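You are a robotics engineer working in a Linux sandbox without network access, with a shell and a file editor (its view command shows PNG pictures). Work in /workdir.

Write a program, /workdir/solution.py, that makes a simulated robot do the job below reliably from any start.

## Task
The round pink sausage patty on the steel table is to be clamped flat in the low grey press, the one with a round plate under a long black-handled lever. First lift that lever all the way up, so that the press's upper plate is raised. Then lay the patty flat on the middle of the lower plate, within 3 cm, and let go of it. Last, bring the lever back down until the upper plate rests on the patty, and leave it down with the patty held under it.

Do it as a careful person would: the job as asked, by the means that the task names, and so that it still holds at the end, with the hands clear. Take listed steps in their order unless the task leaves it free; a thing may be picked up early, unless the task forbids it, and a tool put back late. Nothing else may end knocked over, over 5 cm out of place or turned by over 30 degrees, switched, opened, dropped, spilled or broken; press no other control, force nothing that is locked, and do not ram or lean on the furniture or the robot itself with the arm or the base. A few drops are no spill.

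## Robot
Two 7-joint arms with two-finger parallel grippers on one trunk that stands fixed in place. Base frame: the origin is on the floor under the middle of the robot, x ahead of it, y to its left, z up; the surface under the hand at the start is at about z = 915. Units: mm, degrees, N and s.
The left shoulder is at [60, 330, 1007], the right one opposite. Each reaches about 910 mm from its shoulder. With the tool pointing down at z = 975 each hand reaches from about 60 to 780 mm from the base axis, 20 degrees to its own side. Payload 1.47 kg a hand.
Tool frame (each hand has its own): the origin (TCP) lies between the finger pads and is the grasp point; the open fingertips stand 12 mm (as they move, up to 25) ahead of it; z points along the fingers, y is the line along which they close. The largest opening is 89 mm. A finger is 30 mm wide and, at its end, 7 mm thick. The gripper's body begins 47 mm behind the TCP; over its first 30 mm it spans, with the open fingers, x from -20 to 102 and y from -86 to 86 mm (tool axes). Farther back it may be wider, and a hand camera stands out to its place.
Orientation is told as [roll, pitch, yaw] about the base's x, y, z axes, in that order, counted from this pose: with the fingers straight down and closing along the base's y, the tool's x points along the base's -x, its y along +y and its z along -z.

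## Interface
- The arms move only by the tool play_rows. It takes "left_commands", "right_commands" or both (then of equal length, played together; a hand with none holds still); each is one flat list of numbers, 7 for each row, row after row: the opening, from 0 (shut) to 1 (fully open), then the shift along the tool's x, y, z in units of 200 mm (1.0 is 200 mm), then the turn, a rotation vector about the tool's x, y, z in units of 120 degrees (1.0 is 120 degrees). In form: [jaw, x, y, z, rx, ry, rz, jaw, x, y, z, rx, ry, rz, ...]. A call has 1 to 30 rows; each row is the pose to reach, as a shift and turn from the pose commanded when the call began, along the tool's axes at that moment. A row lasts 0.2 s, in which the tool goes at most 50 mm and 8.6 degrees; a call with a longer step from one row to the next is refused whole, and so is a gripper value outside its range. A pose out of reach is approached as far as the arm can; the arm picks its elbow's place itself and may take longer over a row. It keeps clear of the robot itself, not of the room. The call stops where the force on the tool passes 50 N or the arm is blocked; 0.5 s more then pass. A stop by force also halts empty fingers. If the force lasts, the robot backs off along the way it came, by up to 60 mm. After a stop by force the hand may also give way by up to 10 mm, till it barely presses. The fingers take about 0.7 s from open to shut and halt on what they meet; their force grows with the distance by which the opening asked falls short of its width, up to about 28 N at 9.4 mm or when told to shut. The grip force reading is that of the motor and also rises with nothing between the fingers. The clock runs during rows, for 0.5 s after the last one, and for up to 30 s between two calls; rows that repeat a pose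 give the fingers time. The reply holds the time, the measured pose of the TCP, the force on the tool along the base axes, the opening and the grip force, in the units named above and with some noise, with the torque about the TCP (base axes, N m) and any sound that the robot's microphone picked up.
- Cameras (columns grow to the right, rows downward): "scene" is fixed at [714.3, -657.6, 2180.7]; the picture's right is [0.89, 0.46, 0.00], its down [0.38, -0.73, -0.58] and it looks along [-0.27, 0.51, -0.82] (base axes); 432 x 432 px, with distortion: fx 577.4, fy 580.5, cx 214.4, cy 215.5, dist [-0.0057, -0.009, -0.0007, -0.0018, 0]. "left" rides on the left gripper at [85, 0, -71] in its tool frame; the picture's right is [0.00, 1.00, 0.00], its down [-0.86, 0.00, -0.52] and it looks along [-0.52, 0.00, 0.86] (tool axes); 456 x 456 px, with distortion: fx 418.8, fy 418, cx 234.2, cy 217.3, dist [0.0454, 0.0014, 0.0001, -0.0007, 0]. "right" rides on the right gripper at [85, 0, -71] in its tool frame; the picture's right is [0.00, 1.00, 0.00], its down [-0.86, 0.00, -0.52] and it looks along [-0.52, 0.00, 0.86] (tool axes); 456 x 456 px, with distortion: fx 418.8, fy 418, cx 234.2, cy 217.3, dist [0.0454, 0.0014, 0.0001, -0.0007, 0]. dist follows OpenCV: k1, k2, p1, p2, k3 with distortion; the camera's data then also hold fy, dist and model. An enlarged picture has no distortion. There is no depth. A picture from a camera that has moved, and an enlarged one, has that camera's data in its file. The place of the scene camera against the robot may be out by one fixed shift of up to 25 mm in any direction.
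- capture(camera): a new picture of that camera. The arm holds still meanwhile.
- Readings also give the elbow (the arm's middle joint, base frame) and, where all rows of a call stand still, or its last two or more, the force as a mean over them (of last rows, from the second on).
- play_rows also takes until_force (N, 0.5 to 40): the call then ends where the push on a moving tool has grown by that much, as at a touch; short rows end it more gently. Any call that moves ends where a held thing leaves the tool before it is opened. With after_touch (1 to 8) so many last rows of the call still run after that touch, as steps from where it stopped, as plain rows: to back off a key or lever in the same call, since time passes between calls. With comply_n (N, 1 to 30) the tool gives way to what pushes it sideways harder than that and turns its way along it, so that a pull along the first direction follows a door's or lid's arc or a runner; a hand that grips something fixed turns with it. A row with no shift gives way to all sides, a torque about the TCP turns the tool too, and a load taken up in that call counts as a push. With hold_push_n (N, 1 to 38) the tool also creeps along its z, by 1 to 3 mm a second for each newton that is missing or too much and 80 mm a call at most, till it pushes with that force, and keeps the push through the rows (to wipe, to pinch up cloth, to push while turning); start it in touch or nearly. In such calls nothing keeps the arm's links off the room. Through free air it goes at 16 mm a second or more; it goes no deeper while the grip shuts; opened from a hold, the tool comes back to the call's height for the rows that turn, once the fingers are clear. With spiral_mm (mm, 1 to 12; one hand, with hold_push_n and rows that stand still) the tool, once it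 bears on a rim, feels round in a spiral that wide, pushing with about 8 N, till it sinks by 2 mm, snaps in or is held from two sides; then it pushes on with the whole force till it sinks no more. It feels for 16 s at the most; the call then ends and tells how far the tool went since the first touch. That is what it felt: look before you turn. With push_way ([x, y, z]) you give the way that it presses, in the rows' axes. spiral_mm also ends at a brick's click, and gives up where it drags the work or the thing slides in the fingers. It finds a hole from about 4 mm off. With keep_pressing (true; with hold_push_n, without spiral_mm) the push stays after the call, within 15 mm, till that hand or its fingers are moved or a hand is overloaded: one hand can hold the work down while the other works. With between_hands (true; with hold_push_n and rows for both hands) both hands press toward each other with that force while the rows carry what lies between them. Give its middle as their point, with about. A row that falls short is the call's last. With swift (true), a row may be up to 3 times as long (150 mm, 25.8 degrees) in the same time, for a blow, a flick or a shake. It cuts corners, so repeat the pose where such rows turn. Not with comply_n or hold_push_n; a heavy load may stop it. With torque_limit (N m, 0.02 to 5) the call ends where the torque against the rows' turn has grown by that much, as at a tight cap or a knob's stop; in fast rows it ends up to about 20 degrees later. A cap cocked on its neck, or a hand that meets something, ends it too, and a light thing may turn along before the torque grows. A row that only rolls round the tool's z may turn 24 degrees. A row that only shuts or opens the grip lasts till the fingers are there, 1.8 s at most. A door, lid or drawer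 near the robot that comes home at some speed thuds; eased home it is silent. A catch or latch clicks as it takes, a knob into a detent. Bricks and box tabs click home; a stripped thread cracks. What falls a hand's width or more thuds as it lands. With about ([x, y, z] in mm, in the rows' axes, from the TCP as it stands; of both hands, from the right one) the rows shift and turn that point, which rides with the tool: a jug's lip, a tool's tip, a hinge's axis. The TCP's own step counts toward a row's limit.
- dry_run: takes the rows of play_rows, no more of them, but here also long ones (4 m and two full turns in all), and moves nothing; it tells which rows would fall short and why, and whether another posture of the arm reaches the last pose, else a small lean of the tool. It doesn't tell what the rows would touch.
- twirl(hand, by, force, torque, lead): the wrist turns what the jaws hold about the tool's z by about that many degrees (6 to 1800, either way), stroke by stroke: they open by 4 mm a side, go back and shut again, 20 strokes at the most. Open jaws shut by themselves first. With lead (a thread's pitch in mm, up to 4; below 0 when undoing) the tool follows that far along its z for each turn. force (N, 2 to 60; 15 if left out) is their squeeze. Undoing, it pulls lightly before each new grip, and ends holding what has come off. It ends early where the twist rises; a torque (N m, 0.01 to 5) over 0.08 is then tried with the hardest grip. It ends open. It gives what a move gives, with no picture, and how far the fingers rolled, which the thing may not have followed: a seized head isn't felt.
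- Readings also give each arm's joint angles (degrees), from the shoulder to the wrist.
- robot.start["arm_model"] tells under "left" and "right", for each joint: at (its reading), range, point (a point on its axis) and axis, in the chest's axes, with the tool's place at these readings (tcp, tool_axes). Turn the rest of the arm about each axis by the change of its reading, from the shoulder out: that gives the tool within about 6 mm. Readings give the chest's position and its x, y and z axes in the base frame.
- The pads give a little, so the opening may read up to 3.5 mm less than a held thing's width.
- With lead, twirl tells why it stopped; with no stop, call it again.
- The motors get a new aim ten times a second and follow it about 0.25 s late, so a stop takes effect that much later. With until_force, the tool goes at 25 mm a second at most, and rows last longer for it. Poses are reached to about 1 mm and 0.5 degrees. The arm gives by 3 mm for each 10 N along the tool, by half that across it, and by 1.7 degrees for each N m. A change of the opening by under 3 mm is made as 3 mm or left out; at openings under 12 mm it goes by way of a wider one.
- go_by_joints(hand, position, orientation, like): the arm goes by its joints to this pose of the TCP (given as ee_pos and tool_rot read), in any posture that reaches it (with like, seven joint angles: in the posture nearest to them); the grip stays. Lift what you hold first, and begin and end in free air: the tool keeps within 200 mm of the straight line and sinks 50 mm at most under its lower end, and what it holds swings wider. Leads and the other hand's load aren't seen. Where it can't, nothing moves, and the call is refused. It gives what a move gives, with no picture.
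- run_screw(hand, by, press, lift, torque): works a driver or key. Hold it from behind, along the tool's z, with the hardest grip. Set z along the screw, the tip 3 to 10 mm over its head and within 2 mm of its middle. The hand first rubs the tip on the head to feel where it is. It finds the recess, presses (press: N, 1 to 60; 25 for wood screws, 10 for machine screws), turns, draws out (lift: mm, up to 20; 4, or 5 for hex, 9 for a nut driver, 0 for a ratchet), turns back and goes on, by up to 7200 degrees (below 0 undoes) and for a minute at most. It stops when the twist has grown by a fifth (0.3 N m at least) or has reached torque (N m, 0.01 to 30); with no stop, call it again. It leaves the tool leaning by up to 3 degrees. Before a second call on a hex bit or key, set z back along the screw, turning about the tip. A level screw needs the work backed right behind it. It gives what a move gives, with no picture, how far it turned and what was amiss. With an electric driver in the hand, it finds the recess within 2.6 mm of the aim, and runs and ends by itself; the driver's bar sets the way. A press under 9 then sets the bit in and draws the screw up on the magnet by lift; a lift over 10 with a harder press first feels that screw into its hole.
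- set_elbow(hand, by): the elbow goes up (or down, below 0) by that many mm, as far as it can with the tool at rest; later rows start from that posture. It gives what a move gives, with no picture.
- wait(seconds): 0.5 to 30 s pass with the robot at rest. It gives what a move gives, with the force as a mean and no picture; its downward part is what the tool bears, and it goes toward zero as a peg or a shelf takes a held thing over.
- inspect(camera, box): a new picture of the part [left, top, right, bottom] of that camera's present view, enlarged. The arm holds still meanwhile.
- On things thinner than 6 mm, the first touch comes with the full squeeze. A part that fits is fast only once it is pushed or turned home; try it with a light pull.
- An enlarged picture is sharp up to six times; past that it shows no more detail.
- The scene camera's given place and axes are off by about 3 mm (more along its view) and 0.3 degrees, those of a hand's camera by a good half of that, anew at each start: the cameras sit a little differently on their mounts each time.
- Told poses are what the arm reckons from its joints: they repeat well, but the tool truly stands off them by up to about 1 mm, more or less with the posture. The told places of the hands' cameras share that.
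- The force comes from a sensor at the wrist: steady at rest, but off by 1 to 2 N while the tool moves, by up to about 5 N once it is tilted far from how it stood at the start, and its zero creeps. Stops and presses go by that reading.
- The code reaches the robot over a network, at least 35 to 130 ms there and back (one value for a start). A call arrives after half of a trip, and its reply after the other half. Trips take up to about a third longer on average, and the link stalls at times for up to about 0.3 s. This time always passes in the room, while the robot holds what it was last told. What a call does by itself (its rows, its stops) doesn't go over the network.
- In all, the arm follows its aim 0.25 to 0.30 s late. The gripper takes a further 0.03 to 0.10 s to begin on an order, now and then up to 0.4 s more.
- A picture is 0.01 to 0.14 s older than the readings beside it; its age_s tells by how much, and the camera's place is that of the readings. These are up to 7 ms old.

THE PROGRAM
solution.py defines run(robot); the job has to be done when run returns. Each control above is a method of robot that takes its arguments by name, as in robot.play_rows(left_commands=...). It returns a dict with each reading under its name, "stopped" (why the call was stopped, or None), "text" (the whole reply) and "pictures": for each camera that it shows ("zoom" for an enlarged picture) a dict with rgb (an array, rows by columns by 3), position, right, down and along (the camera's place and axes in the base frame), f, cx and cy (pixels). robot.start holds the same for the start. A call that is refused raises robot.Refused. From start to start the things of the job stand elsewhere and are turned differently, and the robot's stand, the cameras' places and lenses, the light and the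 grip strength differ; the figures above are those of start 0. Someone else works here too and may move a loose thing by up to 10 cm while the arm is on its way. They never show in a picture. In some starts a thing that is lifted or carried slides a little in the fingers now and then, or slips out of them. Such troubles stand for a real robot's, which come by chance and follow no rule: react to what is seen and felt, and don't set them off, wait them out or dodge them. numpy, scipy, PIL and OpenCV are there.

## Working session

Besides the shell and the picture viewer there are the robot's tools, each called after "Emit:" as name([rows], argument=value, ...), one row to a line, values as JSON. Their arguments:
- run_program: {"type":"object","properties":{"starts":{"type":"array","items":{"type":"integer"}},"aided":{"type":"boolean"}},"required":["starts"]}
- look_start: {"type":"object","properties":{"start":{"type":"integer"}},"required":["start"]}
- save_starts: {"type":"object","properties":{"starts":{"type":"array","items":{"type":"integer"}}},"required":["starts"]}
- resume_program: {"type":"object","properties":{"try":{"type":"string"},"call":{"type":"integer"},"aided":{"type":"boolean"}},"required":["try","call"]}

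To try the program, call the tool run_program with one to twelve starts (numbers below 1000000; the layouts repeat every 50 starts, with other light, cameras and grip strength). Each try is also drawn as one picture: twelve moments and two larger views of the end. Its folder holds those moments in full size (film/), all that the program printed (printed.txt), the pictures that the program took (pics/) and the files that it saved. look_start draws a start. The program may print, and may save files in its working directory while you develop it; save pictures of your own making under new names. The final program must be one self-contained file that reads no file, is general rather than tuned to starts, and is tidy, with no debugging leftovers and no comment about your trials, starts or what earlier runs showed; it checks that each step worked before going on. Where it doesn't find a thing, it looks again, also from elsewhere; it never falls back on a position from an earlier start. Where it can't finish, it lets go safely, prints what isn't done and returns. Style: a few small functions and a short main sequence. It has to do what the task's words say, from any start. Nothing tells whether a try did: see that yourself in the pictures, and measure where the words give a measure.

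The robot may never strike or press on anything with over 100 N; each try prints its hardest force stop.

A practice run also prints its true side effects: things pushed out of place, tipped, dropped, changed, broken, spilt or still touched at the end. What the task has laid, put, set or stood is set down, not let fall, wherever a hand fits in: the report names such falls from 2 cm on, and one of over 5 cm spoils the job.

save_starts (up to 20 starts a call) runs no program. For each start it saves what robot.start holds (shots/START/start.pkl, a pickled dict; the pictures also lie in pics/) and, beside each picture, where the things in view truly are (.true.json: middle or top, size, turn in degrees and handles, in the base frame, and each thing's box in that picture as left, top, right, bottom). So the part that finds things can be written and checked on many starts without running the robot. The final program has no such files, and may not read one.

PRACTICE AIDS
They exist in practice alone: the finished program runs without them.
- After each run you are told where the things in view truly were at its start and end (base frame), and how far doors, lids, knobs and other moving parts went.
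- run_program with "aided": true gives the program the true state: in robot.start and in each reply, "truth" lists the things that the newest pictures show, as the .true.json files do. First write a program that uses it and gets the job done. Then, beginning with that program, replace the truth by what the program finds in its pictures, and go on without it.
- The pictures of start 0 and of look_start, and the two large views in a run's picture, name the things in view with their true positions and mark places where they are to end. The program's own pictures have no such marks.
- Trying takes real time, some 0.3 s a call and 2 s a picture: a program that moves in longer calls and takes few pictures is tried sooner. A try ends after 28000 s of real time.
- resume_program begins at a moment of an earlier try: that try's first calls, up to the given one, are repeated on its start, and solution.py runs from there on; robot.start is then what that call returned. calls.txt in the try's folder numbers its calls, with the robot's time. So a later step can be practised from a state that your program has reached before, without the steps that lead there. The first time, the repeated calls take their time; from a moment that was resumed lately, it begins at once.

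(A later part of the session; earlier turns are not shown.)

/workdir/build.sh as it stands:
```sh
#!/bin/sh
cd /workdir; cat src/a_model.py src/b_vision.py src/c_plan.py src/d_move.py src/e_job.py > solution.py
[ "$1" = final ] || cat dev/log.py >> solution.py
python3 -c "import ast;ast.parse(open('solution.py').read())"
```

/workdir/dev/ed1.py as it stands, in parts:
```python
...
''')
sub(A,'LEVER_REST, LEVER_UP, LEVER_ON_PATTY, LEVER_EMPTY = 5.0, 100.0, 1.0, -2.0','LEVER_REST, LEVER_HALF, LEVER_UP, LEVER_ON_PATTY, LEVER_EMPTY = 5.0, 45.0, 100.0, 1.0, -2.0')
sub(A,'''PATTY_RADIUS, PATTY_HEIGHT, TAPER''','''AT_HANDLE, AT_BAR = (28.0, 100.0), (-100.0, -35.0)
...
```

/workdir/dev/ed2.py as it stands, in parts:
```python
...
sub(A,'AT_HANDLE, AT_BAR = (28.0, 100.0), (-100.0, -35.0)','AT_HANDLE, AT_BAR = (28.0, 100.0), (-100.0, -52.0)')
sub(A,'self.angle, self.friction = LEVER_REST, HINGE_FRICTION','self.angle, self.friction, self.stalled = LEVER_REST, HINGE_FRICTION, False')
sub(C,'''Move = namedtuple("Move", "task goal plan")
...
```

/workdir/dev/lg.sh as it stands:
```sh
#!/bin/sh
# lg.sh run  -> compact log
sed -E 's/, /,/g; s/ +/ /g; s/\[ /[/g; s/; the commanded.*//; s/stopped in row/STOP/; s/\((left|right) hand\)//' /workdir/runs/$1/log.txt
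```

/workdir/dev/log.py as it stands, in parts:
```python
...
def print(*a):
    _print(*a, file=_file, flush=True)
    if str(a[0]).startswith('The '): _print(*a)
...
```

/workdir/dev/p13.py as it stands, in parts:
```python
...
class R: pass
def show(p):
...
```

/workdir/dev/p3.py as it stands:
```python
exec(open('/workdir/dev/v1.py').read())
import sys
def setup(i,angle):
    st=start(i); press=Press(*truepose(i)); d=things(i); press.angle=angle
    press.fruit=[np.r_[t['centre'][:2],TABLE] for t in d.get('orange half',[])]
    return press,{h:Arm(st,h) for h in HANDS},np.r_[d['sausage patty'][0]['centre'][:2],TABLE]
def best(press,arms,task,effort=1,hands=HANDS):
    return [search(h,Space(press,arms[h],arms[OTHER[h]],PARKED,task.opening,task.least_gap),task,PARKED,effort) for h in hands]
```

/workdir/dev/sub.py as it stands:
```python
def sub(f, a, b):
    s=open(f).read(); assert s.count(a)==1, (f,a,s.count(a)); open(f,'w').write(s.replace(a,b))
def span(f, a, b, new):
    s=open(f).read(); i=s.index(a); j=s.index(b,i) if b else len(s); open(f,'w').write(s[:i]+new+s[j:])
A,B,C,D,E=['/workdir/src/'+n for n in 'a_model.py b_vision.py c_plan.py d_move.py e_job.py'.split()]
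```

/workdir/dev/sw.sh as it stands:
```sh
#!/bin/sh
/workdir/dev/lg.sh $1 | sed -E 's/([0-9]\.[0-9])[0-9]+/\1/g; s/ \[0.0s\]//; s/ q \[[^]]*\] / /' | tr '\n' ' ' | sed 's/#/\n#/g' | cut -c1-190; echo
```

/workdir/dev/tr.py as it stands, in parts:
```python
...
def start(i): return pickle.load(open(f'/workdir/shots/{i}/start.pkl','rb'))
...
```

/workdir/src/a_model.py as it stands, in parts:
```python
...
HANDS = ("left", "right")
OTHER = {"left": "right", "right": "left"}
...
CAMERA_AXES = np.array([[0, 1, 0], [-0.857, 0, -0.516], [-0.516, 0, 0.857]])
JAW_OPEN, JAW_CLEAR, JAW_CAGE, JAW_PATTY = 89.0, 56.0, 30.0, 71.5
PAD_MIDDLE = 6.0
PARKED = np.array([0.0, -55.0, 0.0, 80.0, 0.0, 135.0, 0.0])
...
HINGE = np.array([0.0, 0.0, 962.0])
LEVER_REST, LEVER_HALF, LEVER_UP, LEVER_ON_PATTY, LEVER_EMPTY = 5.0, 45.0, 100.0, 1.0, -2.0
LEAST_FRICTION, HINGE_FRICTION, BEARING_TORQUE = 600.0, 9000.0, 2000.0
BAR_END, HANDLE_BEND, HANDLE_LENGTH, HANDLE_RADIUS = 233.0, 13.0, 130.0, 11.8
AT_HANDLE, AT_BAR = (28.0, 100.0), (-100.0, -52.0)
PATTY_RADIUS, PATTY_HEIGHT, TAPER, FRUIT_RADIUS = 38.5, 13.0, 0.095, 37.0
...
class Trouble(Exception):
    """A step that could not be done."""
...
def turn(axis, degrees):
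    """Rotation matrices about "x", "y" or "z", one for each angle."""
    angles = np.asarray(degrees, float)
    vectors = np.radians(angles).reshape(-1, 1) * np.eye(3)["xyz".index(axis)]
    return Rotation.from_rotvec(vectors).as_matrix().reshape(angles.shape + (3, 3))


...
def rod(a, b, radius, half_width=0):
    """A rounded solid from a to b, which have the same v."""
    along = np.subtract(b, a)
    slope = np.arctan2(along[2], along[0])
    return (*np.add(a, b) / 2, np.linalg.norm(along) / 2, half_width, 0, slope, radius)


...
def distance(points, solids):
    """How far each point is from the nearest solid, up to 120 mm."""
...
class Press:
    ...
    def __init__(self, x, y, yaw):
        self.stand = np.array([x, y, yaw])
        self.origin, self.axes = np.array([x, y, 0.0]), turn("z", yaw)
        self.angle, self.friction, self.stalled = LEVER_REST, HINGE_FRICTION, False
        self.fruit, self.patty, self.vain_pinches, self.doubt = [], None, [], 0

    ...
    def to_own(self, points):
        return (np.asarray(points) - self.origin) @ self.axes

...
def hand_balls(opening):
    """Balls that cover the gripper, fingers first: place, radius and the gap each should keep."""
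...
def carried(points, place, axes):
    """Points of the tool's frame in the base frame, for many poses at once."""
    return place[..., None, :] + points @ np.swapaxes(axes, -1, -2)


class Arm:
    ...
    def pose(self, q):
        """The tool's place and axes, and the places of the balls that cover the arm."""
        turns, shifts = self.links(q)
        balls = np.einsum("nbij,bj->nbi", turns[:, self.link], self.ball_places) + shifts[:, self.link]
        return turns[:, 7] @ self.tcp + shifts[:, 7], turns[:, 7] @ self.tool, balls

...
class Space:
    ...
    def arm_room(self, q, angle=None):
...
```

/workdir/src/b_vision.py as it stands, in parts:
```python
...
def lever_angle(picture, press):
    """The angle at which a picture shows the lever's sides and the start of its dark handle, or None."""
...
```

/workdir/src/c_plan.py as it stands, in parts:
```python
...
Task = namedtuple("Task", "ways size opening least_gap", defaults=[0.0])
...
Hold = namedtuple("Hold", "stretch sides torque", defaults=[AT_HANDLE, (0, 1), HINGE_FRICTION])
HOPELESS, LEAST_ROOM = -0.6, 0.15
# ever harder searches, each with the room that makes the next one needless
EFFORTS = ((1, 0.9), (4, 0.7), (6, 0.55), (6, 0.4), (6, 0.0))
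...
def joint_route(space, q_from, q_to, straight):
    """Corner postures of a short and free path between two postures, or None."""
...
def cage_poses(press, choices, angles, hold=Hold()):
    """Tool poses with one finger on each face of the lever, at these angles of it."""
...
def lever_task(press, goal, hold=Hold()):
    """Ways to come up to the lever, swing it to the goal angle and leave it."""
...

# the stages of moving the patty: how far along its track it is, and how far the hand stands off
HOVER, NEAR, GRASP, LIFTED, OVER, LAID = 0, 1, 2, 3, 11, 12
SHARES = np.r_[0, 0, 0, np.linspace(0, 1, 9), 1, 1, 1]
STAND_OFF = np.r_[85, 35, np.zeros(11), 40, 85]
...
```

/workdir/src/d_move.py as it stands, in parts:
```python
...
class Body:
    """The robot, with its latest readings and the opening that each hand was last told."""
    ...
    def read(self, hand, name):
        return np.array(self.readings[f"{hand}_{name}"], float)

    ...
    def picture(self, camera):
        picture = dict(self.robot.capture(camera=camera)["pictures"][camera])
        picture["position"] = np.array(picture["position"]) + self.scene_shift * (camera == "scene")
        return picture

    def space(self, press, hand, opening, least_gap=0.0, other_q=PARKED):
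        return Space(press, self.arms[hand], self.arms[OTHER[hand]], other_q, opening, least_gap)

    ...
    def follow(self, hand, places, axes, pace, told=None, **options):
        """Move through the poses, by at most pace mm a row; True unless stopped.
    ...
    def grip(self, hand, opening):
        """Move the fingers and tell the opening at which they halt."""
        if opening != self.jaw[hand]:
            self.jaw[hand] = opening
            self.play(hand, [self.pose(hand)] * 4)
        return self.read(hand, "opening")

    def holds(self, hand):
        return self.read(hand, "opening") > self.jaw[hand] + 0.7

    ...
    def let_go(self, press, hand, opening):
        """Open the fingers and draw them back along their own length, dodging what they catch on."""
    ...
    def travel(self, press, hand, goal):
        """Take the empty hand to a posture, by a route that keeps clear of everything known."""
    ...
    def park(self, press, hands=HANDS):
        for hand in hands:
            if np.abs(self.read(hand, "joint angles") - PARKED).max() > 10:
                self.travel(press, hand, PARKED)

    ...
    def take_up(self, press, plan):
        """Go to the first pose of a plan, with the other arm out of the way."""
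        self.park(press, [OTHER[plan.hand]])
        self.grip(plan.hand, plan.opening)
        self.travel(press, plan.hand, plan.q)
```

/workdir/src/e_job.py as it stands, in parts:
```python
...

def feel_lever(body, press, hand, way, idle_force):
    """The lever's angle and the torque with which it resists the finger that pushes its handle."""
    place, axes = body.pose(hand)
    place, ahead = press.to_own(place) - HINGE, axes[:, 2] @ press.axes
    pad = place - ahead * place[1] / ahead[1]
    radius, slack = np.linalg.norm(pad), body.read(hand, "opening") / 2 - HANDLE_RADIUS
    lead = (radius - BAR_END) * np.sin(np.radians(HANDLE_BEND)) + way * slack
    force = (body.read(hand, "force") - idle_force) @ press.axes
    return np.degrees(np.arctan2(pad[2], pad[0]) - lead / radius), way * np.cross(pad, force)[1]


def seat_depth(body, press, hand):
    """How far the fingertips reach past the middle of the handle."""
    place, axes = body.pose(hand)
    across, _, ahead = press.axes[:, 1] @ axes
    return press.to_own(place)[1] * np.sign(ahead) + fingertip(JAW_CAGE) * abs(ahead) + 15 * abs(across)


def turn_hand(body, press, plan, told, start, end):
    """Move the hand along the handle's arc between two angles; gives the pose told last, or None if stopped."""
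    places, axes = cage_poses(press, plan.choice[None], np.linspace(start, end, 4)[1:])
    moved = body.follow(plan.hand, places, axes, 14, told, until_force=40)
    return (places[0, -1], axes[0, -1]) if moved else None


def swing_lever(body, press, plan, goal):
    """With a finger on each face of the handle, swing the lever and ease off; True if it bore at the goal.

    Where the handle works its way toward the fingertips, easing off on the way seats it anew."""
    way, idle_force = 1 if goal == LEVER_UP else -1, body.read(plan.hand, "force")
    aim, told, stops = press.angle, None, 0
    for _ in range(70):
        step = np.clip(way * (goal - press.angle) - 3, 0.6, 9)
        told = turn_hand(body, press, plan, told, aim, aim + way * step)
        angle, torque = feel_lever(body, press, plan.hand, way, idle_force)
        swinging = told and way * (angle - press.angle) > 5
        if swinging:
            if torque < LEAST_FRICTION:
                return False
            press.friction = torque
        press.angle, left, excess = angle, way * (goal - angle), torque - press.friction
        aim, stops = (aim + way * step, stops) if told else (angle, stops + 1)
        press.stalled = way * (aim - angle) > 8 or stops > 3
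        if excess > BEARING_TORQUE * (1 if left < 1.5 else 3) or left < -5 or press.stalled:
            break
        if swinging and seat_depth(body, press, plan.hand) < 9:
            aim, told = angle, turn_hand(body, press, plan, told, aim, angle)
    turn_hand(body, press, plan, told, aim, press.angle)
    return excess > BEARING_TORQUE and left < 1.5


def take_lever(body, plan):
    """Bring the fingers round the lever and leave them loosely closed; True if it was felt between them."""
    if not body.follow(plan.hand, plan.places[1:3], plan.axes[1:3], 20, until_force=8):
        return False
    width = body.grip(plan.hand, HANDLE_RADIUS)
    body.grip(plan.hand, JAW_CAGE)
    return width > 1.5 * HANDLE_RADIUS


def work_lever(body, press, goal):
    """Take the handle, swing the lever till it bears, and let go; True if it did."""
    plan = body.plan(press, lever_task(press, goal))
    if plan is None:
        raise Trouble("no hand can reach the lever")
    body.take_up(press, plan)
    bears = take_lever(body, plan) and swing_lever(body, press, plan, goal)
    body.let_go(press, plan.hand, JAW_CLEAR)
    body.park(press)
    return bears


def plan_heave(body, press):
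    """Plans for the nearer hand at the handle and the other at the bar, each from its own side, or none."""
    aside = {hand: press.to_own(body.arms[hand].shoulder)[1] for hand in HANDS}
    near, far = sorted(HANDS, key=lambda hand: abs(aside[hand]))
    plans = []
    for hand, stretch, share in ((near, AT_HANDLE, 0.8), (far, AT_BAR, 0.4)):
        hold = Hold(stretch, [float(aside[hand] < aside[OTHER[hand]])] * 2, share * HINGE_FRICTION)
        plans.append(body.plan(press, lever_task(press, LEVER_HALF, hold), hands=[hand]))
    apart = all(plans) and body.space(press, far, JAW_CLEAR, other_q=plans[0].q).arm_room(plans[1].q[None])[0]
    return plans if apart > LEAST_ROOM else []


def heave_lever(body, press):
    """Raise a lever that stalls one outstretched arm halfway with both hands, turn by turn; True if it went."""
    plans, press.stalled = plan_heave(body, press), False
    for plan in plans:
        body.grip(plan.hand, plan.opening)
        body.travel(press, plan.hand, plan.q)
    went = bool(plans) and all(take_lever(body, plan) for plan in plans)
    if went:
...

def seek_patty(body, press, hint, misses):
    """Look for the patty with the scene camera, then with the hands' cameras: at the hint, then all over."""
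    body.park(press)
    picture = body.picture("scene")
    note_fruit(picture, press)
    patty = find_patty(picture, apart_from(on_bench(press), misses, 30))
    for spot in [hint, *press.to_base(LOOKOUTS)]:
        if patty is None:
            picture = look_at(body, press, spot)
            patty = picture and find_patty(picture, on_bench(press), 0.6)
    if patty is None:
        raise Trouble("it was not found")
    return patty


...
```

```bash
cd /workdir/dev && cat > ed3.py <<'E'
from sub import *
sub(A,'LEVER_REST, LEVER_HALF, LEVER_UP, LEVER_ON_PATTY, LEVER_EMPTY = 5.0, 45.0, 100.0, 1.0, -2.0','LEVER_REST, LEVER_UP, LEVER_ON_PATTY, LEVER_EMPTY = 5.0, 100.0, 1.0, -2.0')
sub(A,'AT_HANDLE, AT_BAR = (28.0, 100.0), (-100.0, -52.0)','AT_HANDLE, AT_BAR, SHARED_SWING = (28.0, 100.0), (-110.0, -20.0), 35.0')
sub(A,'JAW_OPEN, JAW_CLEAR, JAW_CAGE, JAW_PATTY = 89.0, 56.0, 30.0, 71.5','JAW_OPEN, JAW_PATTY, JAW_CLEAR, JAW_BAR, JAW_CAGE = 89.0, 71.5, 56.0, 42.0, 30.0')
sub(C,'# the stages of moving','''def helper_task(press, plan):
    """Ways for a second hand to take the bar from the other side, clear of the first, and raise it along with it."""
    hold = Hold(AT_BAR, [float(plan.choice[0] < 0.5)] * 2, 0.4 * HINGE_FRICTION)
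    alone = lever_task(press, press.angle + SHARED_SWING, hold)
    first, second = hand_balls(JAW_CAGE), hand_balls(JAW_BAR)

    def ways(choices):
        found = alone.ways(choices)
        places, axes = cage_poses(press, plan.choice[None], found.angles)
        for k in (GRASP, RELEASE):
            balls = [rod(p, p, r) for p, r in zip(carried(first[:, :3], places[0, k], axes[0, k]), first[:, 3])]
            gaps = distance(carried(second[:, :3], found.places[:, k], found.axes[:, k]), balls) - second[:, 3]
            found = found._replace(room=np.minimum(found.room, gaps.min(1) / 6))
        return found
    return Task(ways, alone.size, JAW_BAR)


# the stages of moving''')
sub(C,'''# the stages of moving the patty: how far along its track it is, and how far the hand stands off
HOVER, NEAR, GRASP, LIFTED, OVER, LAID = 0, 1, 2, 3, 11, 12
''','''# at each stage of moving the patty: how far along its track it is, and how far the hand stands off
''')
sub(C,'HOPELESS, LEAST_ROOM = -0.6, 0.15\n','# the stages of a way\nHOVER, NEAR, GRASP, LIFTED, OVER, RELEASE = 0, 1, 2, 3, 11, 12\nHOPELESS, LEAST_ROOM = -0.6, 0.15\n')
s=open(E).read().replace('LAID','RELEASE'); open(E,'w').write(s)
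span(E,'def take_lever','def seek_patty','''def take_lever(body, plan):
    """Bring the fingers round the lever and leave them loosely closed; True if it was felt between them."""
    if not body.follow(plan.hand, plan.places[[NEAR, GRASP]], plan.axes[[NEAR, GRASP]], 20, until_force=8):
        return False
    body.grip(plan.hand, HANDLE_RADIUS)
    felt = body.holds(plan.hand, 4)
    body.grip(plan.hand, JAW_CAGE)
    return felt


def lend_hand(body, press, plan):
    """Where the lever stalls an outstretched arm, raise it part of the way with both hands, turn by turn."""
    hand, held = OTHER[plan.hand], body.read(plan.hand, "joint angles")
    helper = body.plan(press, helper_task(press, plan), hands=[hand])
    if helper is None or body.space(press, hand, JAW_BAR, other_q=held).arm_room(helper.q[None]) < LEAST_ROOM:
        return False
    body.grip(hand, JAW_BAR)
    body.travel(press, hand, helper.q)
    went = take_lever(body, helper)
    poses, aim, told = list(zip(helper.places, helper.axes)), press.angle, None
    for k, goal in enumerate(np.linspace(0.1, 1, 10) * SHARED_SWING + press.angle, GRASP):
        went = went and body.follow(hand, *poses[k + 1], 14, poses[k], until_force=40)
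        if went:
            aim, told = goal, turn_hand(body, press, plan, told, aim, goal)
            went = told is not None
    press.angle = felt_angle(body, press, plan.hand, 1)
    turn_hand(body, press, plan, told, aim if told else press.angle, press.angle)
    if went:
        body.follow(hand, *poses[RELEASE - 1], 14, poses[RELEASE])
    body.let_go(press, hand, JAW_BAR)
    body.park(press, [hand])
    return went


def work_lever(body, press, goal):
    """Take the handle between the fingers, swing the lever till it bears, and let go; True if it did."""
    plan = body.plan(press, lever_task(press, goal))
    if plan is None:
        raise Trouble("no hand can reach the lever")
    body.take_up(press, plan)
    outcome = take_lever(body, plan) and swing_lever(body, press, plan, goal)
    if outcome == "stalls" and press.angle + SHARED_SWING < goal and lend_hand(body, press, plan):
        outcome = swing_lever(body, press, plan, goal)
    body.let_go(press, plan.hand, JAW_CLEAR)
    body.park(press)
    return outcome == "bears"


def set_lever(body, press, goal):
    """Bring the lever to its goal, and see that it stays there."""
    for _ in range(4):
        done = work_lever(body, press, goal)
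        seen = lever_angle(body.picture("scene"), press)
        if done and (seen is None or abs(seen - press.angle) < 12):
            return
        if seen is not None:
            press.angle = seen
    raise Trouble(f"the lever stands at about {press.angle:.0f} degrees, not at {goal:.0f}")


''')
span(E,'def feel_lever','def seat_depth','''def feel_lever(body, press, hand, way, idle_force=0):
    """The lever's angle and the torque with which it resists the finger that pushes its handle."""
    place, axes = body.pose(hand)
    place, ahead = press.to_own(place) - HINGE, axes[:, 2] @ press.axes
    pad = place - ahead * place[1] / ahead[1]
    radius, slack = np.linalg.norm(pad), body.read(hand, "opening") / 2 - HANDLE_RADIUS
    lead = (radius - BAR_END) * np.sin(np.radians(HANDLE_BEND)) + way * slack
    force = (body.read(hand, "force") - idle_force) @ press.axes
    return np.degrees(np.arctan2(pad[2], pad[0]) - lead / radius), way * np.cross(pad, force)[1]


''')
sub(E,'felt_angle(body, press, plan.hand, 1)','feel_lever(body, press, plan.hand, 1)[0]')
span(E,'def swing_lever','def take_lever','''def swing_lever(body, press, plan, goal):
    """Swing the lever by its handle and ease off. It "bears" at the goal, "stalls" short of it or "slips" away.

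    Where the handle works its way toward the fingertips, easing off on the way seats it anew."""
    way, idle_force = 1 if goal == LEVER_UP else -1, body.read(plan.hand, "force")
    aim, told, stops = press.angle, None, 0
    for _ in range(70):
        step = np.clip(way * (goal - press.angle) - 3, 0.6, 9)
        told = turn_hand(body, press, plan, told, aim, aim + way * step)
        angle, torque = feel_lever(body, press, plan.hand, way, idle_force)
        swinging = told and way * (angle - press.angle) > 5
        if swinging:
            if torque < LEAST_FRICTION:
                return "slips"
            press.friction = torque
        press.angle, left, excess = angle, way * (goal - angle), torque - press.friction
        aim, stops = (aim + way * step, stops) if told else (angle, stops + 1)
        if excess > BEARING_TORQUE * (1 if left < 1.5 else 3) or left < -5 or abs(aim - angle) > 7 or stops > 3:
            break
        if swinging and seat_depth(body, press, plan.hand) < 9:
            aim, told = angle, turn_hand(body, press, plan, told, aim, angle)
    turn_hand(body, press, plan, told, aim, press.angle)
    return "bears" if excess > BEARING_TORQUE and left < 1.5 else "stalls"


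''')
sub(A,'self.angle, self.friction, self.stalled = LEVER_REST, HINGE_FRICTION, False','self.angle, self.friction = LEVER_REST, HINGE_FRICTION')
sub(D,'''    def holds(self, hand):
        return self.read(hand, "opening") > self.jaw[hand] + 0.7''','''    def holds(self, hand, margin=0.7):
        return self.read(hand, "opening") > self.jaw[hand] + margin''')
E
python3 ed3.py; cat > p15.py <<'E'
exec(open('p13.py').read().split('for i in (7')[0])
for i in (7,7,23,30):
  press,arms,patty=setup(i,5.0); press.patty=patty
  r=R(); r.start=start(i); body=Body(r); body.readings=dict(r.start)
  for h in HANDS: body.readings[h+'_joint angles']=PARKED
  main=body.plan(press,lever_task(press,LEVER_UP)); qs=show(main)
  t0=time.time(); p=body.plan(press,helper_task(press,main),hands=[OTHER[main.hand]]); show(p)
  print(i,round(time.time()-t0),body.space(press,p.hand,JAW_BAR,other_q=qs[2]).arm_room(p.q[None]))
  sp=body.space(press,p.hand,JAW_BAR,35,qs[2]); print([joint_route(sp,PARKED,p.q,k==0) is not None for k in range(3)])
E
python3 p15.py; cat > lagmax.py <<'E'
import re,glob,numpy as np
out=[]
for d in sorted(glob.glob('/workdir/runs/0[12]*_start*')):
    n=int(d.split('/')[-1][:3])
    if n<18 or n>20: continue
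    parts=open(d+'/log.txt').read().split('>> work_lever'); ang=5.0; row=[]
    for t,goal in zip(parts[:2],(100,1)):
        way=1 if goal==100 else -1; aim=ang; m=0
        for a in re.findall(r'feel_lever \(([-\d.e]+),',t):
            aim+=way*np.clip(way*(goal-ang)-3,0.6,9); ang=float(a); m=max(m,abs(aim-ang))
        row.append(round(float(m),1))
    out.append((d.split('start')[1],*row))
print(out)
E
python3 lagmax.py
```

```text
  l room 0.40 flip False r 256 slant [ 42.8 -28.1] roll [32.  19.5] Nm [ 5.7  5.8  6.3  7.2  8.8 11.5 14.3 16.3 19.8 26.8 26.6] [-120.  -73.   96.   95.  154.   77.  -40.]
  r room 0.26 flip False r 180 slant [-42.    0.4] roll [-25.8  -6.5] Nm [3.1 3.2 3.3 3.4 3.5 3.7 3.9 4.  4.3 4.5 4.8] [ 23.  27.   1.  96. 129.  25. -68.]
7 21 [1.6]
[True, True, True]
  l room 0.39 flip False r 256 slant [ 42.8 -27.3] roll [32.  18.4] Nm [ 5.7  5.8  6.3  7.2  8.8 11.4 14.7 16.8 20.5 26.4 26.2] [ 60.  73. -83.  95. 154.  77. -40.]
  r room 0.26 flip False r 180 slant [-41.8 -22.9] roll [-26.2  -4.9] Nm [3.2 3.3 3.4 3.5 3.7 3.8 4.  4.2 4.5 4.7 5. ] [ 35.  27. -13.  97. 132.  28. -66.]
7 21 [1.6]
[True, True, True]
  l room 0.62 flip False r 293 slant [ 41.8 -17.3] roll [32.  20.9] Nm [ 7.1  7.5  8.3  9.8 12.2 15.7 17.8 20.7 25.6 29.5 29.8] [ 44.  66. -81.  96. 147.  85. -44.]
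  r room 0.47 flip False r 167 slant [-35.2   9.7] roll [-28.   -9.9] Nm [2.4 2.5 2.6 2.7 2.9 3.  3.2 3.4 3.7 4.  4.3] [ 78.  70. -79.  83. 140.  57. -16.]
23 15 [1.6]
[True, True, True]
  l room 0.69 flip False r 320 slant [42.7 -9.1] roll [32.  21.4] Nm [ 7.6  8.2  9.5 11.6 14.  15.6 18.  21.5 27.  31.7 31.7] [-135.  -66.   99.   96.  148.   81.  -44.]
  r room 0.57 flip False r 177 slant [-39.2  14.9] roll [-29.5 -11.4] Nm [2.7 2.8 2.9 3.  3.2 3.3 3.5 3.8 4.  4.3 4.7] [ 81.  70. -81.  84. 140.  55. -16.]
30 10 [1.6]
[True, True, True]
[('13', 8.7, 4.9), ('14', 5.1, 3.7), ('15', 5.0, 4.0), ('16', 5.7, 3.5), ('17', 4.9, 3.8), ('18', 5.3, 4.3), ('19', 4.7, 4.6), ('41', 3.9, 2.5), ('20', 4.6, 3.0), ('21', 2.7, 2.5), ('24', 5.1, 4.6), ('25', 5.3, 3.6), ('26', 5.1, 3.1), ('27', 4.3, 4.3), ('28', 3.8, 3.0), ('29', 4.7, 3.5), ('31', 4.9, 3.2), ('33', 4.9, 4.8), ('34', 3.9, 2.8), ('35', 3.7, 2.6), ('107', 5.6), ('123', 8.3, 0.0), ('38', 3.1, 2.8), ('39', 4.0, 4.7), ('40', 4.4, 4.2), ('42', 3.1, 2.7), ('43', 5.1, 4.6), ('44', 3.8, 3.0), ('45', 4.4, 3.7), ('46', 4.7, 3.7), ('47', 5.7, 4.1), ('48', 4.1, 3.1)]
```

```bash
cd /workdir/dev && cat > ed4.py <<'E'
from sub import *
sub(E,'def swing_lever(body, press, plan, goal):','def swing_lever(body, press, plan, goal, most_lag=np.inf):')
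sub(E,'''        swinging = told and way * (angle - press.angle) > 5
''','''        gain = way * (angle - press.angle)
        swinging = told and gain > 5
''')
sub(E,'or abs(aim - angle) > 7 or','or step - gain > most_lag or')
span(E,'def lend_hand','def set_lever','''def swing_together(body, press, plan, helper):
    """Raise the lever with both hands, a short step of each in turn, and ease both off."""
    poses = list(zip(helper.places, helper.axes))
    aim, told = press.angle, None
    for k, goal in enumerate(press.angle + np.linspace(0.1, 1, 10) * SHARED_SWING, GRASP):
        if not body.follow(helper.hand, *poses[k + 1], 14, poses[k], until_force=40):
            break
        aim, told = goal, turn_hand(body, press, plan, told, aim, goal)
        if told is None:
            break
    else:
        body.follow(helper.hand, *poses[RELEASE - 1], 14, poses[RELEASE])
    press.angle = feel_lever(body, press, plan.hand, 1)[0]
    turn_hand(body, press, plan, told, aim if told else press.angle, press.angle)


def lend_hand(body, press, plan):
    """Where the other hand can get at the bar, let it help a stalled arm part of the way up."""
    hand, held = OTHER[plan.hand], body.read(plan.hand, "joint angles")
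    helper = body.plan(press, helper_task(press, plan), hands=[hand])
    if helper and body.space(press, hand, JAW_BAR, other_q=held).arm_room(helper.q[None]) > LEAST_ROOM:
        body.grip(hand, JAW_BAR)
        body.travel(press, hand, helper.q)
        if take_lever(body, helper):
            swing_together(body, press, plan, helper)
        body.let_go(press, hand, JAW_BAR)
        body.park(press, [hand])


def work_lever(body, press, goal):
    """Take the handle between the fingers, swing the lever till it bears, and let go; True if it did."""
    plan = body.plan(press, lever_task(press, goal))
    if plan is None:
        raise Trouble("no hand can reach the lever")
    body.take_up(press, plan)
    outcome = take_lever(body, plan) and swing_lever(body, press, plan, goal, 6.5)
    if outcome == "stalls":
        if press.angle + SHARED_SWING < goal:
            lend_hand(body, press, plan)
        outcome = swing_lever(body, press, plan, goal)
    body.let_go(press, plan.hand, JAW_CLEAR)
    body.park(press)
    return outcome == "bears"


''')
E
python3 ed4.py; cd ..; ./build.sh; python3 -m pyflakes solution.py 2>&1 | head
```

```text
python3.13: No module named pyflakes
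```

Emit:
run_program(starts=[157,207,257,123])

```text
start 157: the program ran to its end; ended at 561 s after 300 calls; force stops 0; side effects: none; picture: runs/028_start157/film.png
truly, at the start (base frame, mm): tortilla press lever middle [770.0, 58.0, 978.0], turned to 95.0 degrees (shut 0.0, open 102.0); sausage patty middle [507.0, -333.0, 921.0], turned 130.0 degrees; tortilla press plate top [686.0, 62.0, 930.0], turned 88.0 degrees; citrus press lever middle [558.0, -353.0, 1294.0], turned to -0.0 degrees (shut 0.0, open 110.0); can of tomato soup middle [355.0, 381.0, 971.0], turned 88.0 degrees; can of tomato soup middle [354.0, 477.0, 971.0], turned 88.0 degrees; can opener head middle [667.0, 403.0, 1147.0], slid to 0.0 (shut 0.0, open 85.0); dough ball middle [358.0, -124.0, 939.0], turned 88.0 degrees; can opener crank middle [673.0, 457.0, 1274.0], turned to 0.0 degrees (shut 0.0, open 360.0); blender plug middle [241.0, -620.0, 990.0], turned 88.0 degrees; blender jug middle [434.0, -683.0, 1168.0], turned 88.0 degrees; blender lid middle [432.0, -708.0, 1277.0], turned 88.0 degrees; dough ball middle [361.0, -44.0, 939.0], turned 88.0 degrees; dough ball middle [365.0, 36.0, 939.0], turned 88.0 degrees; small cookie sheet middle [361.0, -44.0, 927.0], turned 88.0 degrees; blender cord middle [294.0, -651.0, 928.0]
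truly, at the end (base frame, mm): tortilla press lever middle [771.0, 58.0, 965.0], turned to 99.5 degrees (shut 0.0, open 102.0); sausage patty middle [696.0, 52.0, 936.0], turned -116.0 degrees; tortilla press plate top [686.0, 62.0, 930.0], turned 88.0 degrees
truly, parts that move: tortilla press lever turns from 0 (shut) to 102 (open) degrees: 95 at the start, -0 to 100.2 on the way, 99.5 at the end; citrus press lever turns from 0 (shut) to 110 (open) degrees: -0 at the start, -0 to -0 on the way, -0 at the end; can opener head slides from 0 (shut) to 85 (open) mm: 0 at the start, 0 to 0 on the way, 0 at the end; can opener crank turns from 0 (shut) to 360 (open) degrees: 0 at the start, 0 to 0 on the way, 0 at the end

start 207: the program ran to its end; ended at 360 s after 147 calls; force stops 0; side effects: none; picture: runs/028_start207/film.png
truly, at the start (base frame, mm): tortilla press lever middle [770.0, 58.0, 978.0], turned to 95.0 degrees (shut 0.0, open 102.0); sausage patty middle [507.0, -333.0, 921.0], turned 130.0 degrees; citrus press lever middle [558.0, -353.0, 1294.0], turned to -0.0 degrees (shut 0.0, open 110.0); can of tomato soup middle [352.0, 380.0, 971.0], turned 86.0 degrees; can of tomato soup middle [354.0, 477.0, 971.0], turned 88.0 degrees; dough ball middle [358.0, -124.0, 939.0], turned 88.0 degrees; dough ball middle [361.0, -44.0, 939.0], turned 88.0 degrees; dough ball middle [365.0, 36.0, 939.0], turned 88.0 degrees; small cookie sheet middle [361.0, -44.0, 927.0], turned 88.0 degrees
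truly, at the end (base frame, mm): tortilla press lever middle [733.0, 60.0, 1067.0], turned to 60.8 degrees (shut 0.0, open 102.0); sausage patty middle [507.0, -333.0, 921.0], turned 130.0 degrees; tortilla press plate top [686.0, 62.0, 930.0], turned 88.0 degrees
truly, parts that move: tortilla press lever turns from 0 (shut) to 102 (open) degrees: 95 at the start, 60.6 to 95 on the way, 60.8 at the end; citrus press lever turns from 0 (shut) to 110 (open) degrees: -0 at the start, -0 to -0 on the way, -0 at the end; rolling pin drawer slides from 0 (shut) to 338 (open) mm: 0 at the start, 0 to 0 on the way, 0 at the end
The patty is not clamped in the press: the lever stands at about 39 degrees, not at 100

start 257: the simulator could not run this start; take another

start 123: the program ran to its end; ended at 579 s after 241 calls; force stops 0; side effects: none; picture: runs/028_start123/film.png
truly, at the start (base frame, mm): tortilla press lever middle [750.0, 225.0, 978.0], turned to 95.0 degrees (shut 0.0, open 102.0); sausage patty middle [507.0, -190.0, 921.0], turned 40.0 degrees; tortilla press plate top [667.0, 219.0, 930.0], turned 94.0 degrees; citrus press lever middle [584.0, -207.0, 1294.0], turned to -0.0 degrees (shut 0.0, open 110.0); blender plug middle [298.0, -506.0, 990.0], turned 94.0 degrees; blender jug middle [496.0, -548.0, 1168.0], turned 94.0 degrees; blender lid middle [497.0, -573.0, 1277.0], turned 94.0 degrees; blender cord middle [354.0, -532.0, 928.0]; blender middle [497.0, -573.0, 990.0], turned 94.0 degrees; blender speed dial middle [590.0, -567.0, 1000.0], turned to 0.0 degrees (shut 0.0, open 120.0); dough ball middle [360.0, -1.0, 939.0], turned 94.0 degrees; dough ball middle [350.0, 159.0, 939.0], turned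 94.0 degrees
truly, at the end (base frame, mm): tortilla press lever middle [751.0, 225.0, 966.0], turned to 99.3 degrees (shut 0.0, open 102.0); sausage patty middle [668.0, 221.0, 936.0], turned 87.0 degrees; tortilla press plate top [667.0, 219.0, 930.0], turned 94.0 degrees
truly, parts that move: tortilla press lever turns from 0 (shut) to 102 (open) degrees: 95 at the start, -0 to 100.2 on the way, 99.3 at the end; citrus press lever turns from 0 (shut) to 110 (open) degrees: -0 at the start, -0 to -0 on the way, -0 at the end; blender speed dial turns from 0 (shut) to 120 (open) degrees: 0 at the start, 0 to 0 on the way, 0 at the end; can opener head slides from 0 (shut) to 85 (open) mm: 0 at the start, 0 to 0 on the way, 0 at the end; can opener crank turns from 0 (shut) to 360 (open) degrees: 0 at the start, 0 to 0 on the way, 0 at the end; rolling pin drawer slides from 0 (shut) to 338 (open) mm: 0 at the start, 0 to 0 on the way, 0 at the end; scoop drawer slides from 0 (shut) to 338 (open) mm: 0 at the start, 0 to 0 on the way, 0 at the end
```

```bash
cd /workdir; dev/sw.sh 028_start207 | grep -v go_b | tail -n +6 | sed -E 's/>> search.*//; s/ play / /' | cut -c1-170
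```

```text
#27 n6 72.9 l [864.7,58.1,991.5] [77.4,33.2,-141.8] F [-1.6,0.7,0.7] op 56.1 0.0  
#28 n3 74.4 l [864.5,57.9,992.9] [77.6,33.4,-141.9] F [-2.8,-0.8,3.0] op 23.9 20.9  
#29 n3 75.8 l [864.9,58.7,992.0] [77.6,33.4,-141.9] F [-1.6,0.3,0.1] op 30.4 0.0  
#30 n3 78.0 l [862.0,69.2,1005.8] [77.6,37.9,-146.1] F [6.5,6.2,-21.0] op 35.7 10.4  >> feel_lever (5.7,5899.0) 
#31 n3 80.9 l [864.7,58.8,994.5] [77.4,34.0,-141.8] F [-2.1,0.5,0.4] op 30.4 0.1  
#32 n3 104.1 r [80.5,-329.9,1355.6] [0.0,19.8,180.0] F [0.0,-0.1,0.3] op 41.6 0.0  
#39 n6 119.2 r [789.6,54.3,982.3] [-74.6,19.4,139.1] F [0.1,0.2,0.7] op 41.6 0.1  
#40 n3 120.8 r [789.8,52.4,979.8] [-74.5,19.2,139.1] F [-0.8,-2.2,0.5] op 23.9 20.5  
#41 n3 122.1 r [789.6,53.7,982.1] [-74.8,19.6,139.0] F [-0.3,0.2,-0.1] op 30.0 1.1  
#42 n1 123.3 r [788.5,52.9,983.5] [-76.4,20.5,140.1] F [0.5,-0.5,-13.6] op 32.8 6.3  
#43 n3 124.5 l [864.0,62.2,1001.0] [77.8,35.2,-143.7] F [2.6,2.9,-11.4] op 33.2 6.8  
#44 n1 125.7 r [787.9,52.3,983.7] [-78.2,21.9,141.0] F [6.3,-0.8,-17.6] op 33.6 8.0  
#45 n3 127.0 l [862.3,64.4,1014.3] [78.8,37.0,-145.2] F [3.2,3.8,-14.1] op 33.2 7.3  
#46 n1 128.0 r [786.2,51.5,992.7] [-80.3,24.0,142.0] F [8.0,0.1,-17.1] op 33.6 7.9  
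#47 n3 129.2 l [859.0,65.3,1029.3] [80.1,39.3,-146.5] F [6.3,3.9,-13.4] op 33.2 7.3  
#48 n1 130.2 r [783.5,51.0,1003.6] [-82.5,26.1,142.8] F [9.3,-0.8,-17.7] op 34.0 8.6  
#49 n3 131.5 l [854.5,66.9,1045.1] [81.1,41.3,-147.7] F [7.9,4.6,-13.0] op 33.6 7.4  
#50 n1 132.5 r [780.4,50.3,1015.4] [-85.1,28.4,143.1] F [10.6,-0.4,-17.8] op 34.4 9.1  
#51 n3 133.7 l [849.6,68.1,1059.8] [81.9,43.9,-149.3] F [10.2,4.1,-11.9] op 33.6 8.4  
#52 n1 134.7 r [776.7,49.7,1026.4] [-87.1,30.7,143.8] F [11.1,-0.9,-18.1] op 34.4 10.1  
#53 n3 135.9 l [843.1,69.2,1075.3] [82.2,46.5,-151.0] F [11.4,5.2,-10.9] op 33.6 8.0  
#54 n1 136.9 r [772.3,49.3,1036.9] [-89.0,33.1,144.6] F [14.1,-0.6,-18.4] op 34.9 10.4  
#55 n3 138.1 l [835.9,70.8,1089.3] [83.1,48.9,-152.1] F [13.1,5.1,-10.5] op 34.0 8.9  
#56 n1 139.2 r [767.3,48.4,1047.4] [-90.9,35.6,145.5] F [15.2,-0.3,-18.5] op 35.3 11.7  
#57 n3 140.4 l [828.0,71.8,1103.7] [83.1,51.6,-154.0] F [13.3,5.7,-9.6] op 34.0 9.0  
#58 n1 141.4 r [761.5,47.7,1057.3] [-93.1,38.4,146.1] F [15.2,-1.2,-19.3] op 35.7 11.8  
#59 n3 142.6 l [818.9,73.3,1117.1] [82.5,54.4,-156.3] F [13.4,6.8,-9.3] op 34.4 10.1  
#60 n1 143.6 r [755.5,47.3,1066.6] [-94.8,41.0,146.7] F [15.9,-0.5,-18.9] op 35.7 12.1  
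#61 n3 144.8 l [809.4,74.7,1129.9] [82.4,57.2,-157.9] F [14.7,6.6,-8.1] op 34.4 9.4  
#62 n1 145.6 r [756.1,51.0,1074.1] [-95.2,39.2,145.4] F [0.3,-4.5,-4.8] op 31.5 3.0  >> feel_lever (35.8,4275.4) 
#63 n3 148.3 l [814.4,62.1,1121.5] [84.2,53.8,-156.0] F [-2.1,0.1,0.8] op 29.6 0.1  
#64 n3 150.1 r [756.7,51.6,1074.8] [-95.3,39.1,145.4] F [-0.3,0.3,0.9] op 42.4 0.1  
#65 n6 154.1 r [710.3,-18.1,1067.7] [-94.6,39.3,145.8] F [-0.2,0.5,0.8] op 42.4 0.1  
#71 n3 163.9 l [797.6,70.5,1135.7] [80.0,59.8,-162.3] F [22.8,1.7,-13.5] op 35.9 12.0  >> feel_lever (39.0,7047.1) 
#72 n3 166.1 l [757.0,65.7,1176.1] [75.6,68.5,-171.6] F [-2.1,0.4,0.8] op 30.0 0.0  >> feel_lever (53.0,-15.7) 
#73 n3 167.7 l [756.8,65.3,1176.1] [75.6,68.5,-171.7] F [-2.1,0.3,0.8] op 56.1 0.0  
#74 n1 168.8 l [753.8,74.9,1177.4] [75.6,68.5,-171.6] F [-2.3,0.0,0.7] op 56.1 0.1  
#83 capture {'camera': 'scene'} >> lever_angle 39.0 
#95 n6 219.5 l [848.8,59.5,1184.8] [116.8,54.0,-112.0] F [-2.3,-0.2,0.3] op 56.1 0.1  
#96 n3 221.1 l [845.7,56.1,1187.8] [117.5,54.0,-112.3] F [-8.7,-0.9,1.3] op 23.5 20.7  
#97 n3 222.9 l [845.7,56.1,1187.8] [117.5,54.1,-112.3] F [-2.3,-0.3,0.4] op 30.4 0.0  
#98 n6 225.4 l [818.0,77.9,1215.4] [127.0,58.8,-103.5] F [-2.2,8.4,-0.6] op 31.3 2.7  >> feel_lever (44.1,152.3) 
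#99 n3 227.5 l [817.4,76.7,1217.3] [127.2,58.6,-103.4] F [-2.1,0.1,0.1] op 56.1 0.0  
#100 n6 231.5 l [759.7,123.1,1190.9] [128.1,58.1,-103.6] F [-2.2,-0.3,0.6] op 56.1 0.1  
#106 capture {'camera': 'scene'} >> lever_angle 39.0 
#116 n6 283.5 l [849.1,59.7,1185.1] [117.0,53.8,-112.1] F [-2.5,-0.4,-0.2] op 56.1 0.1  
#117 n3 285.5 l [846.3,56.2,1187.6] [117.5,54.1,-112.1] F [-6.0,-2.4,1.4] op 23.5 21.0  
#118 n3 287.3 l [846.3,56.2,1187.6] [117.5,54.1,-112.1] F [-1.9,-0.3,0.0] op 30.4 0.0  
#119 n6 290.0 l [811.3,59.4,1218.8] [127.7,58.1,-104.4] F [-1.7,-2.8,0.3] op 30.0 0.0  >> feel_lever (47.5,19.4) 
#120 n3 291.6 l [813.4,64.6,1219.0] [128.2,58.1,-104.1] F [-3.9,-1.3,3.1] op 56.1 0.0  
#121 n6 295.6 l [759.7,123.7,1190.4] [127.9,58.2,-104.3] F [-1.9,-0.5,0.3] op 55.6 0.0  
#129 capture {'camera': 'scene'} >> lever_angle 39.0 
#136 n6 339.2 l [848.5,59.4,1185.5] [117.0,53.8,-111.9] F [-1.7,-0.5,0.5] op 55.6 0.0  
#137 n3 340.8 l [845.8,55.9,1188.7] [117.9,54.0,-111.6] F [-6.8,-2.1,1.8] op 23.5 21.1  
#138 n3 342.6 l [845.8,55.9,1188.7] [118.0,54.0,-111.6] F [-2.3,-0.2,0.5] op 30.4 0.1  
#139 n5 345.1 l [814.1,71.4,1220.2] [126.5,59.3,-105.2] F [-2.7,0.4,3.1] op 30.0 0.1  >> feel_lever (45.9,-677.1) 
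#140 n3 346.6 l [813.7,64.9,1219.9] [126.7,58.9,-105.6] F [-4.4,-0.9,3.0] op 56.1 0.1  
#141 n6 350.6 l [760.3,124.8,1192.2] [126.3,59.0,-105.9] F [-2.2,-0.4,0.5] op 55.6 0.0  
#147 capture {'camera': 'scene'} >> lever_angle 39.0 The patty is not clamped in the press: the lever stands at about 39 degrees,not at 100 
```

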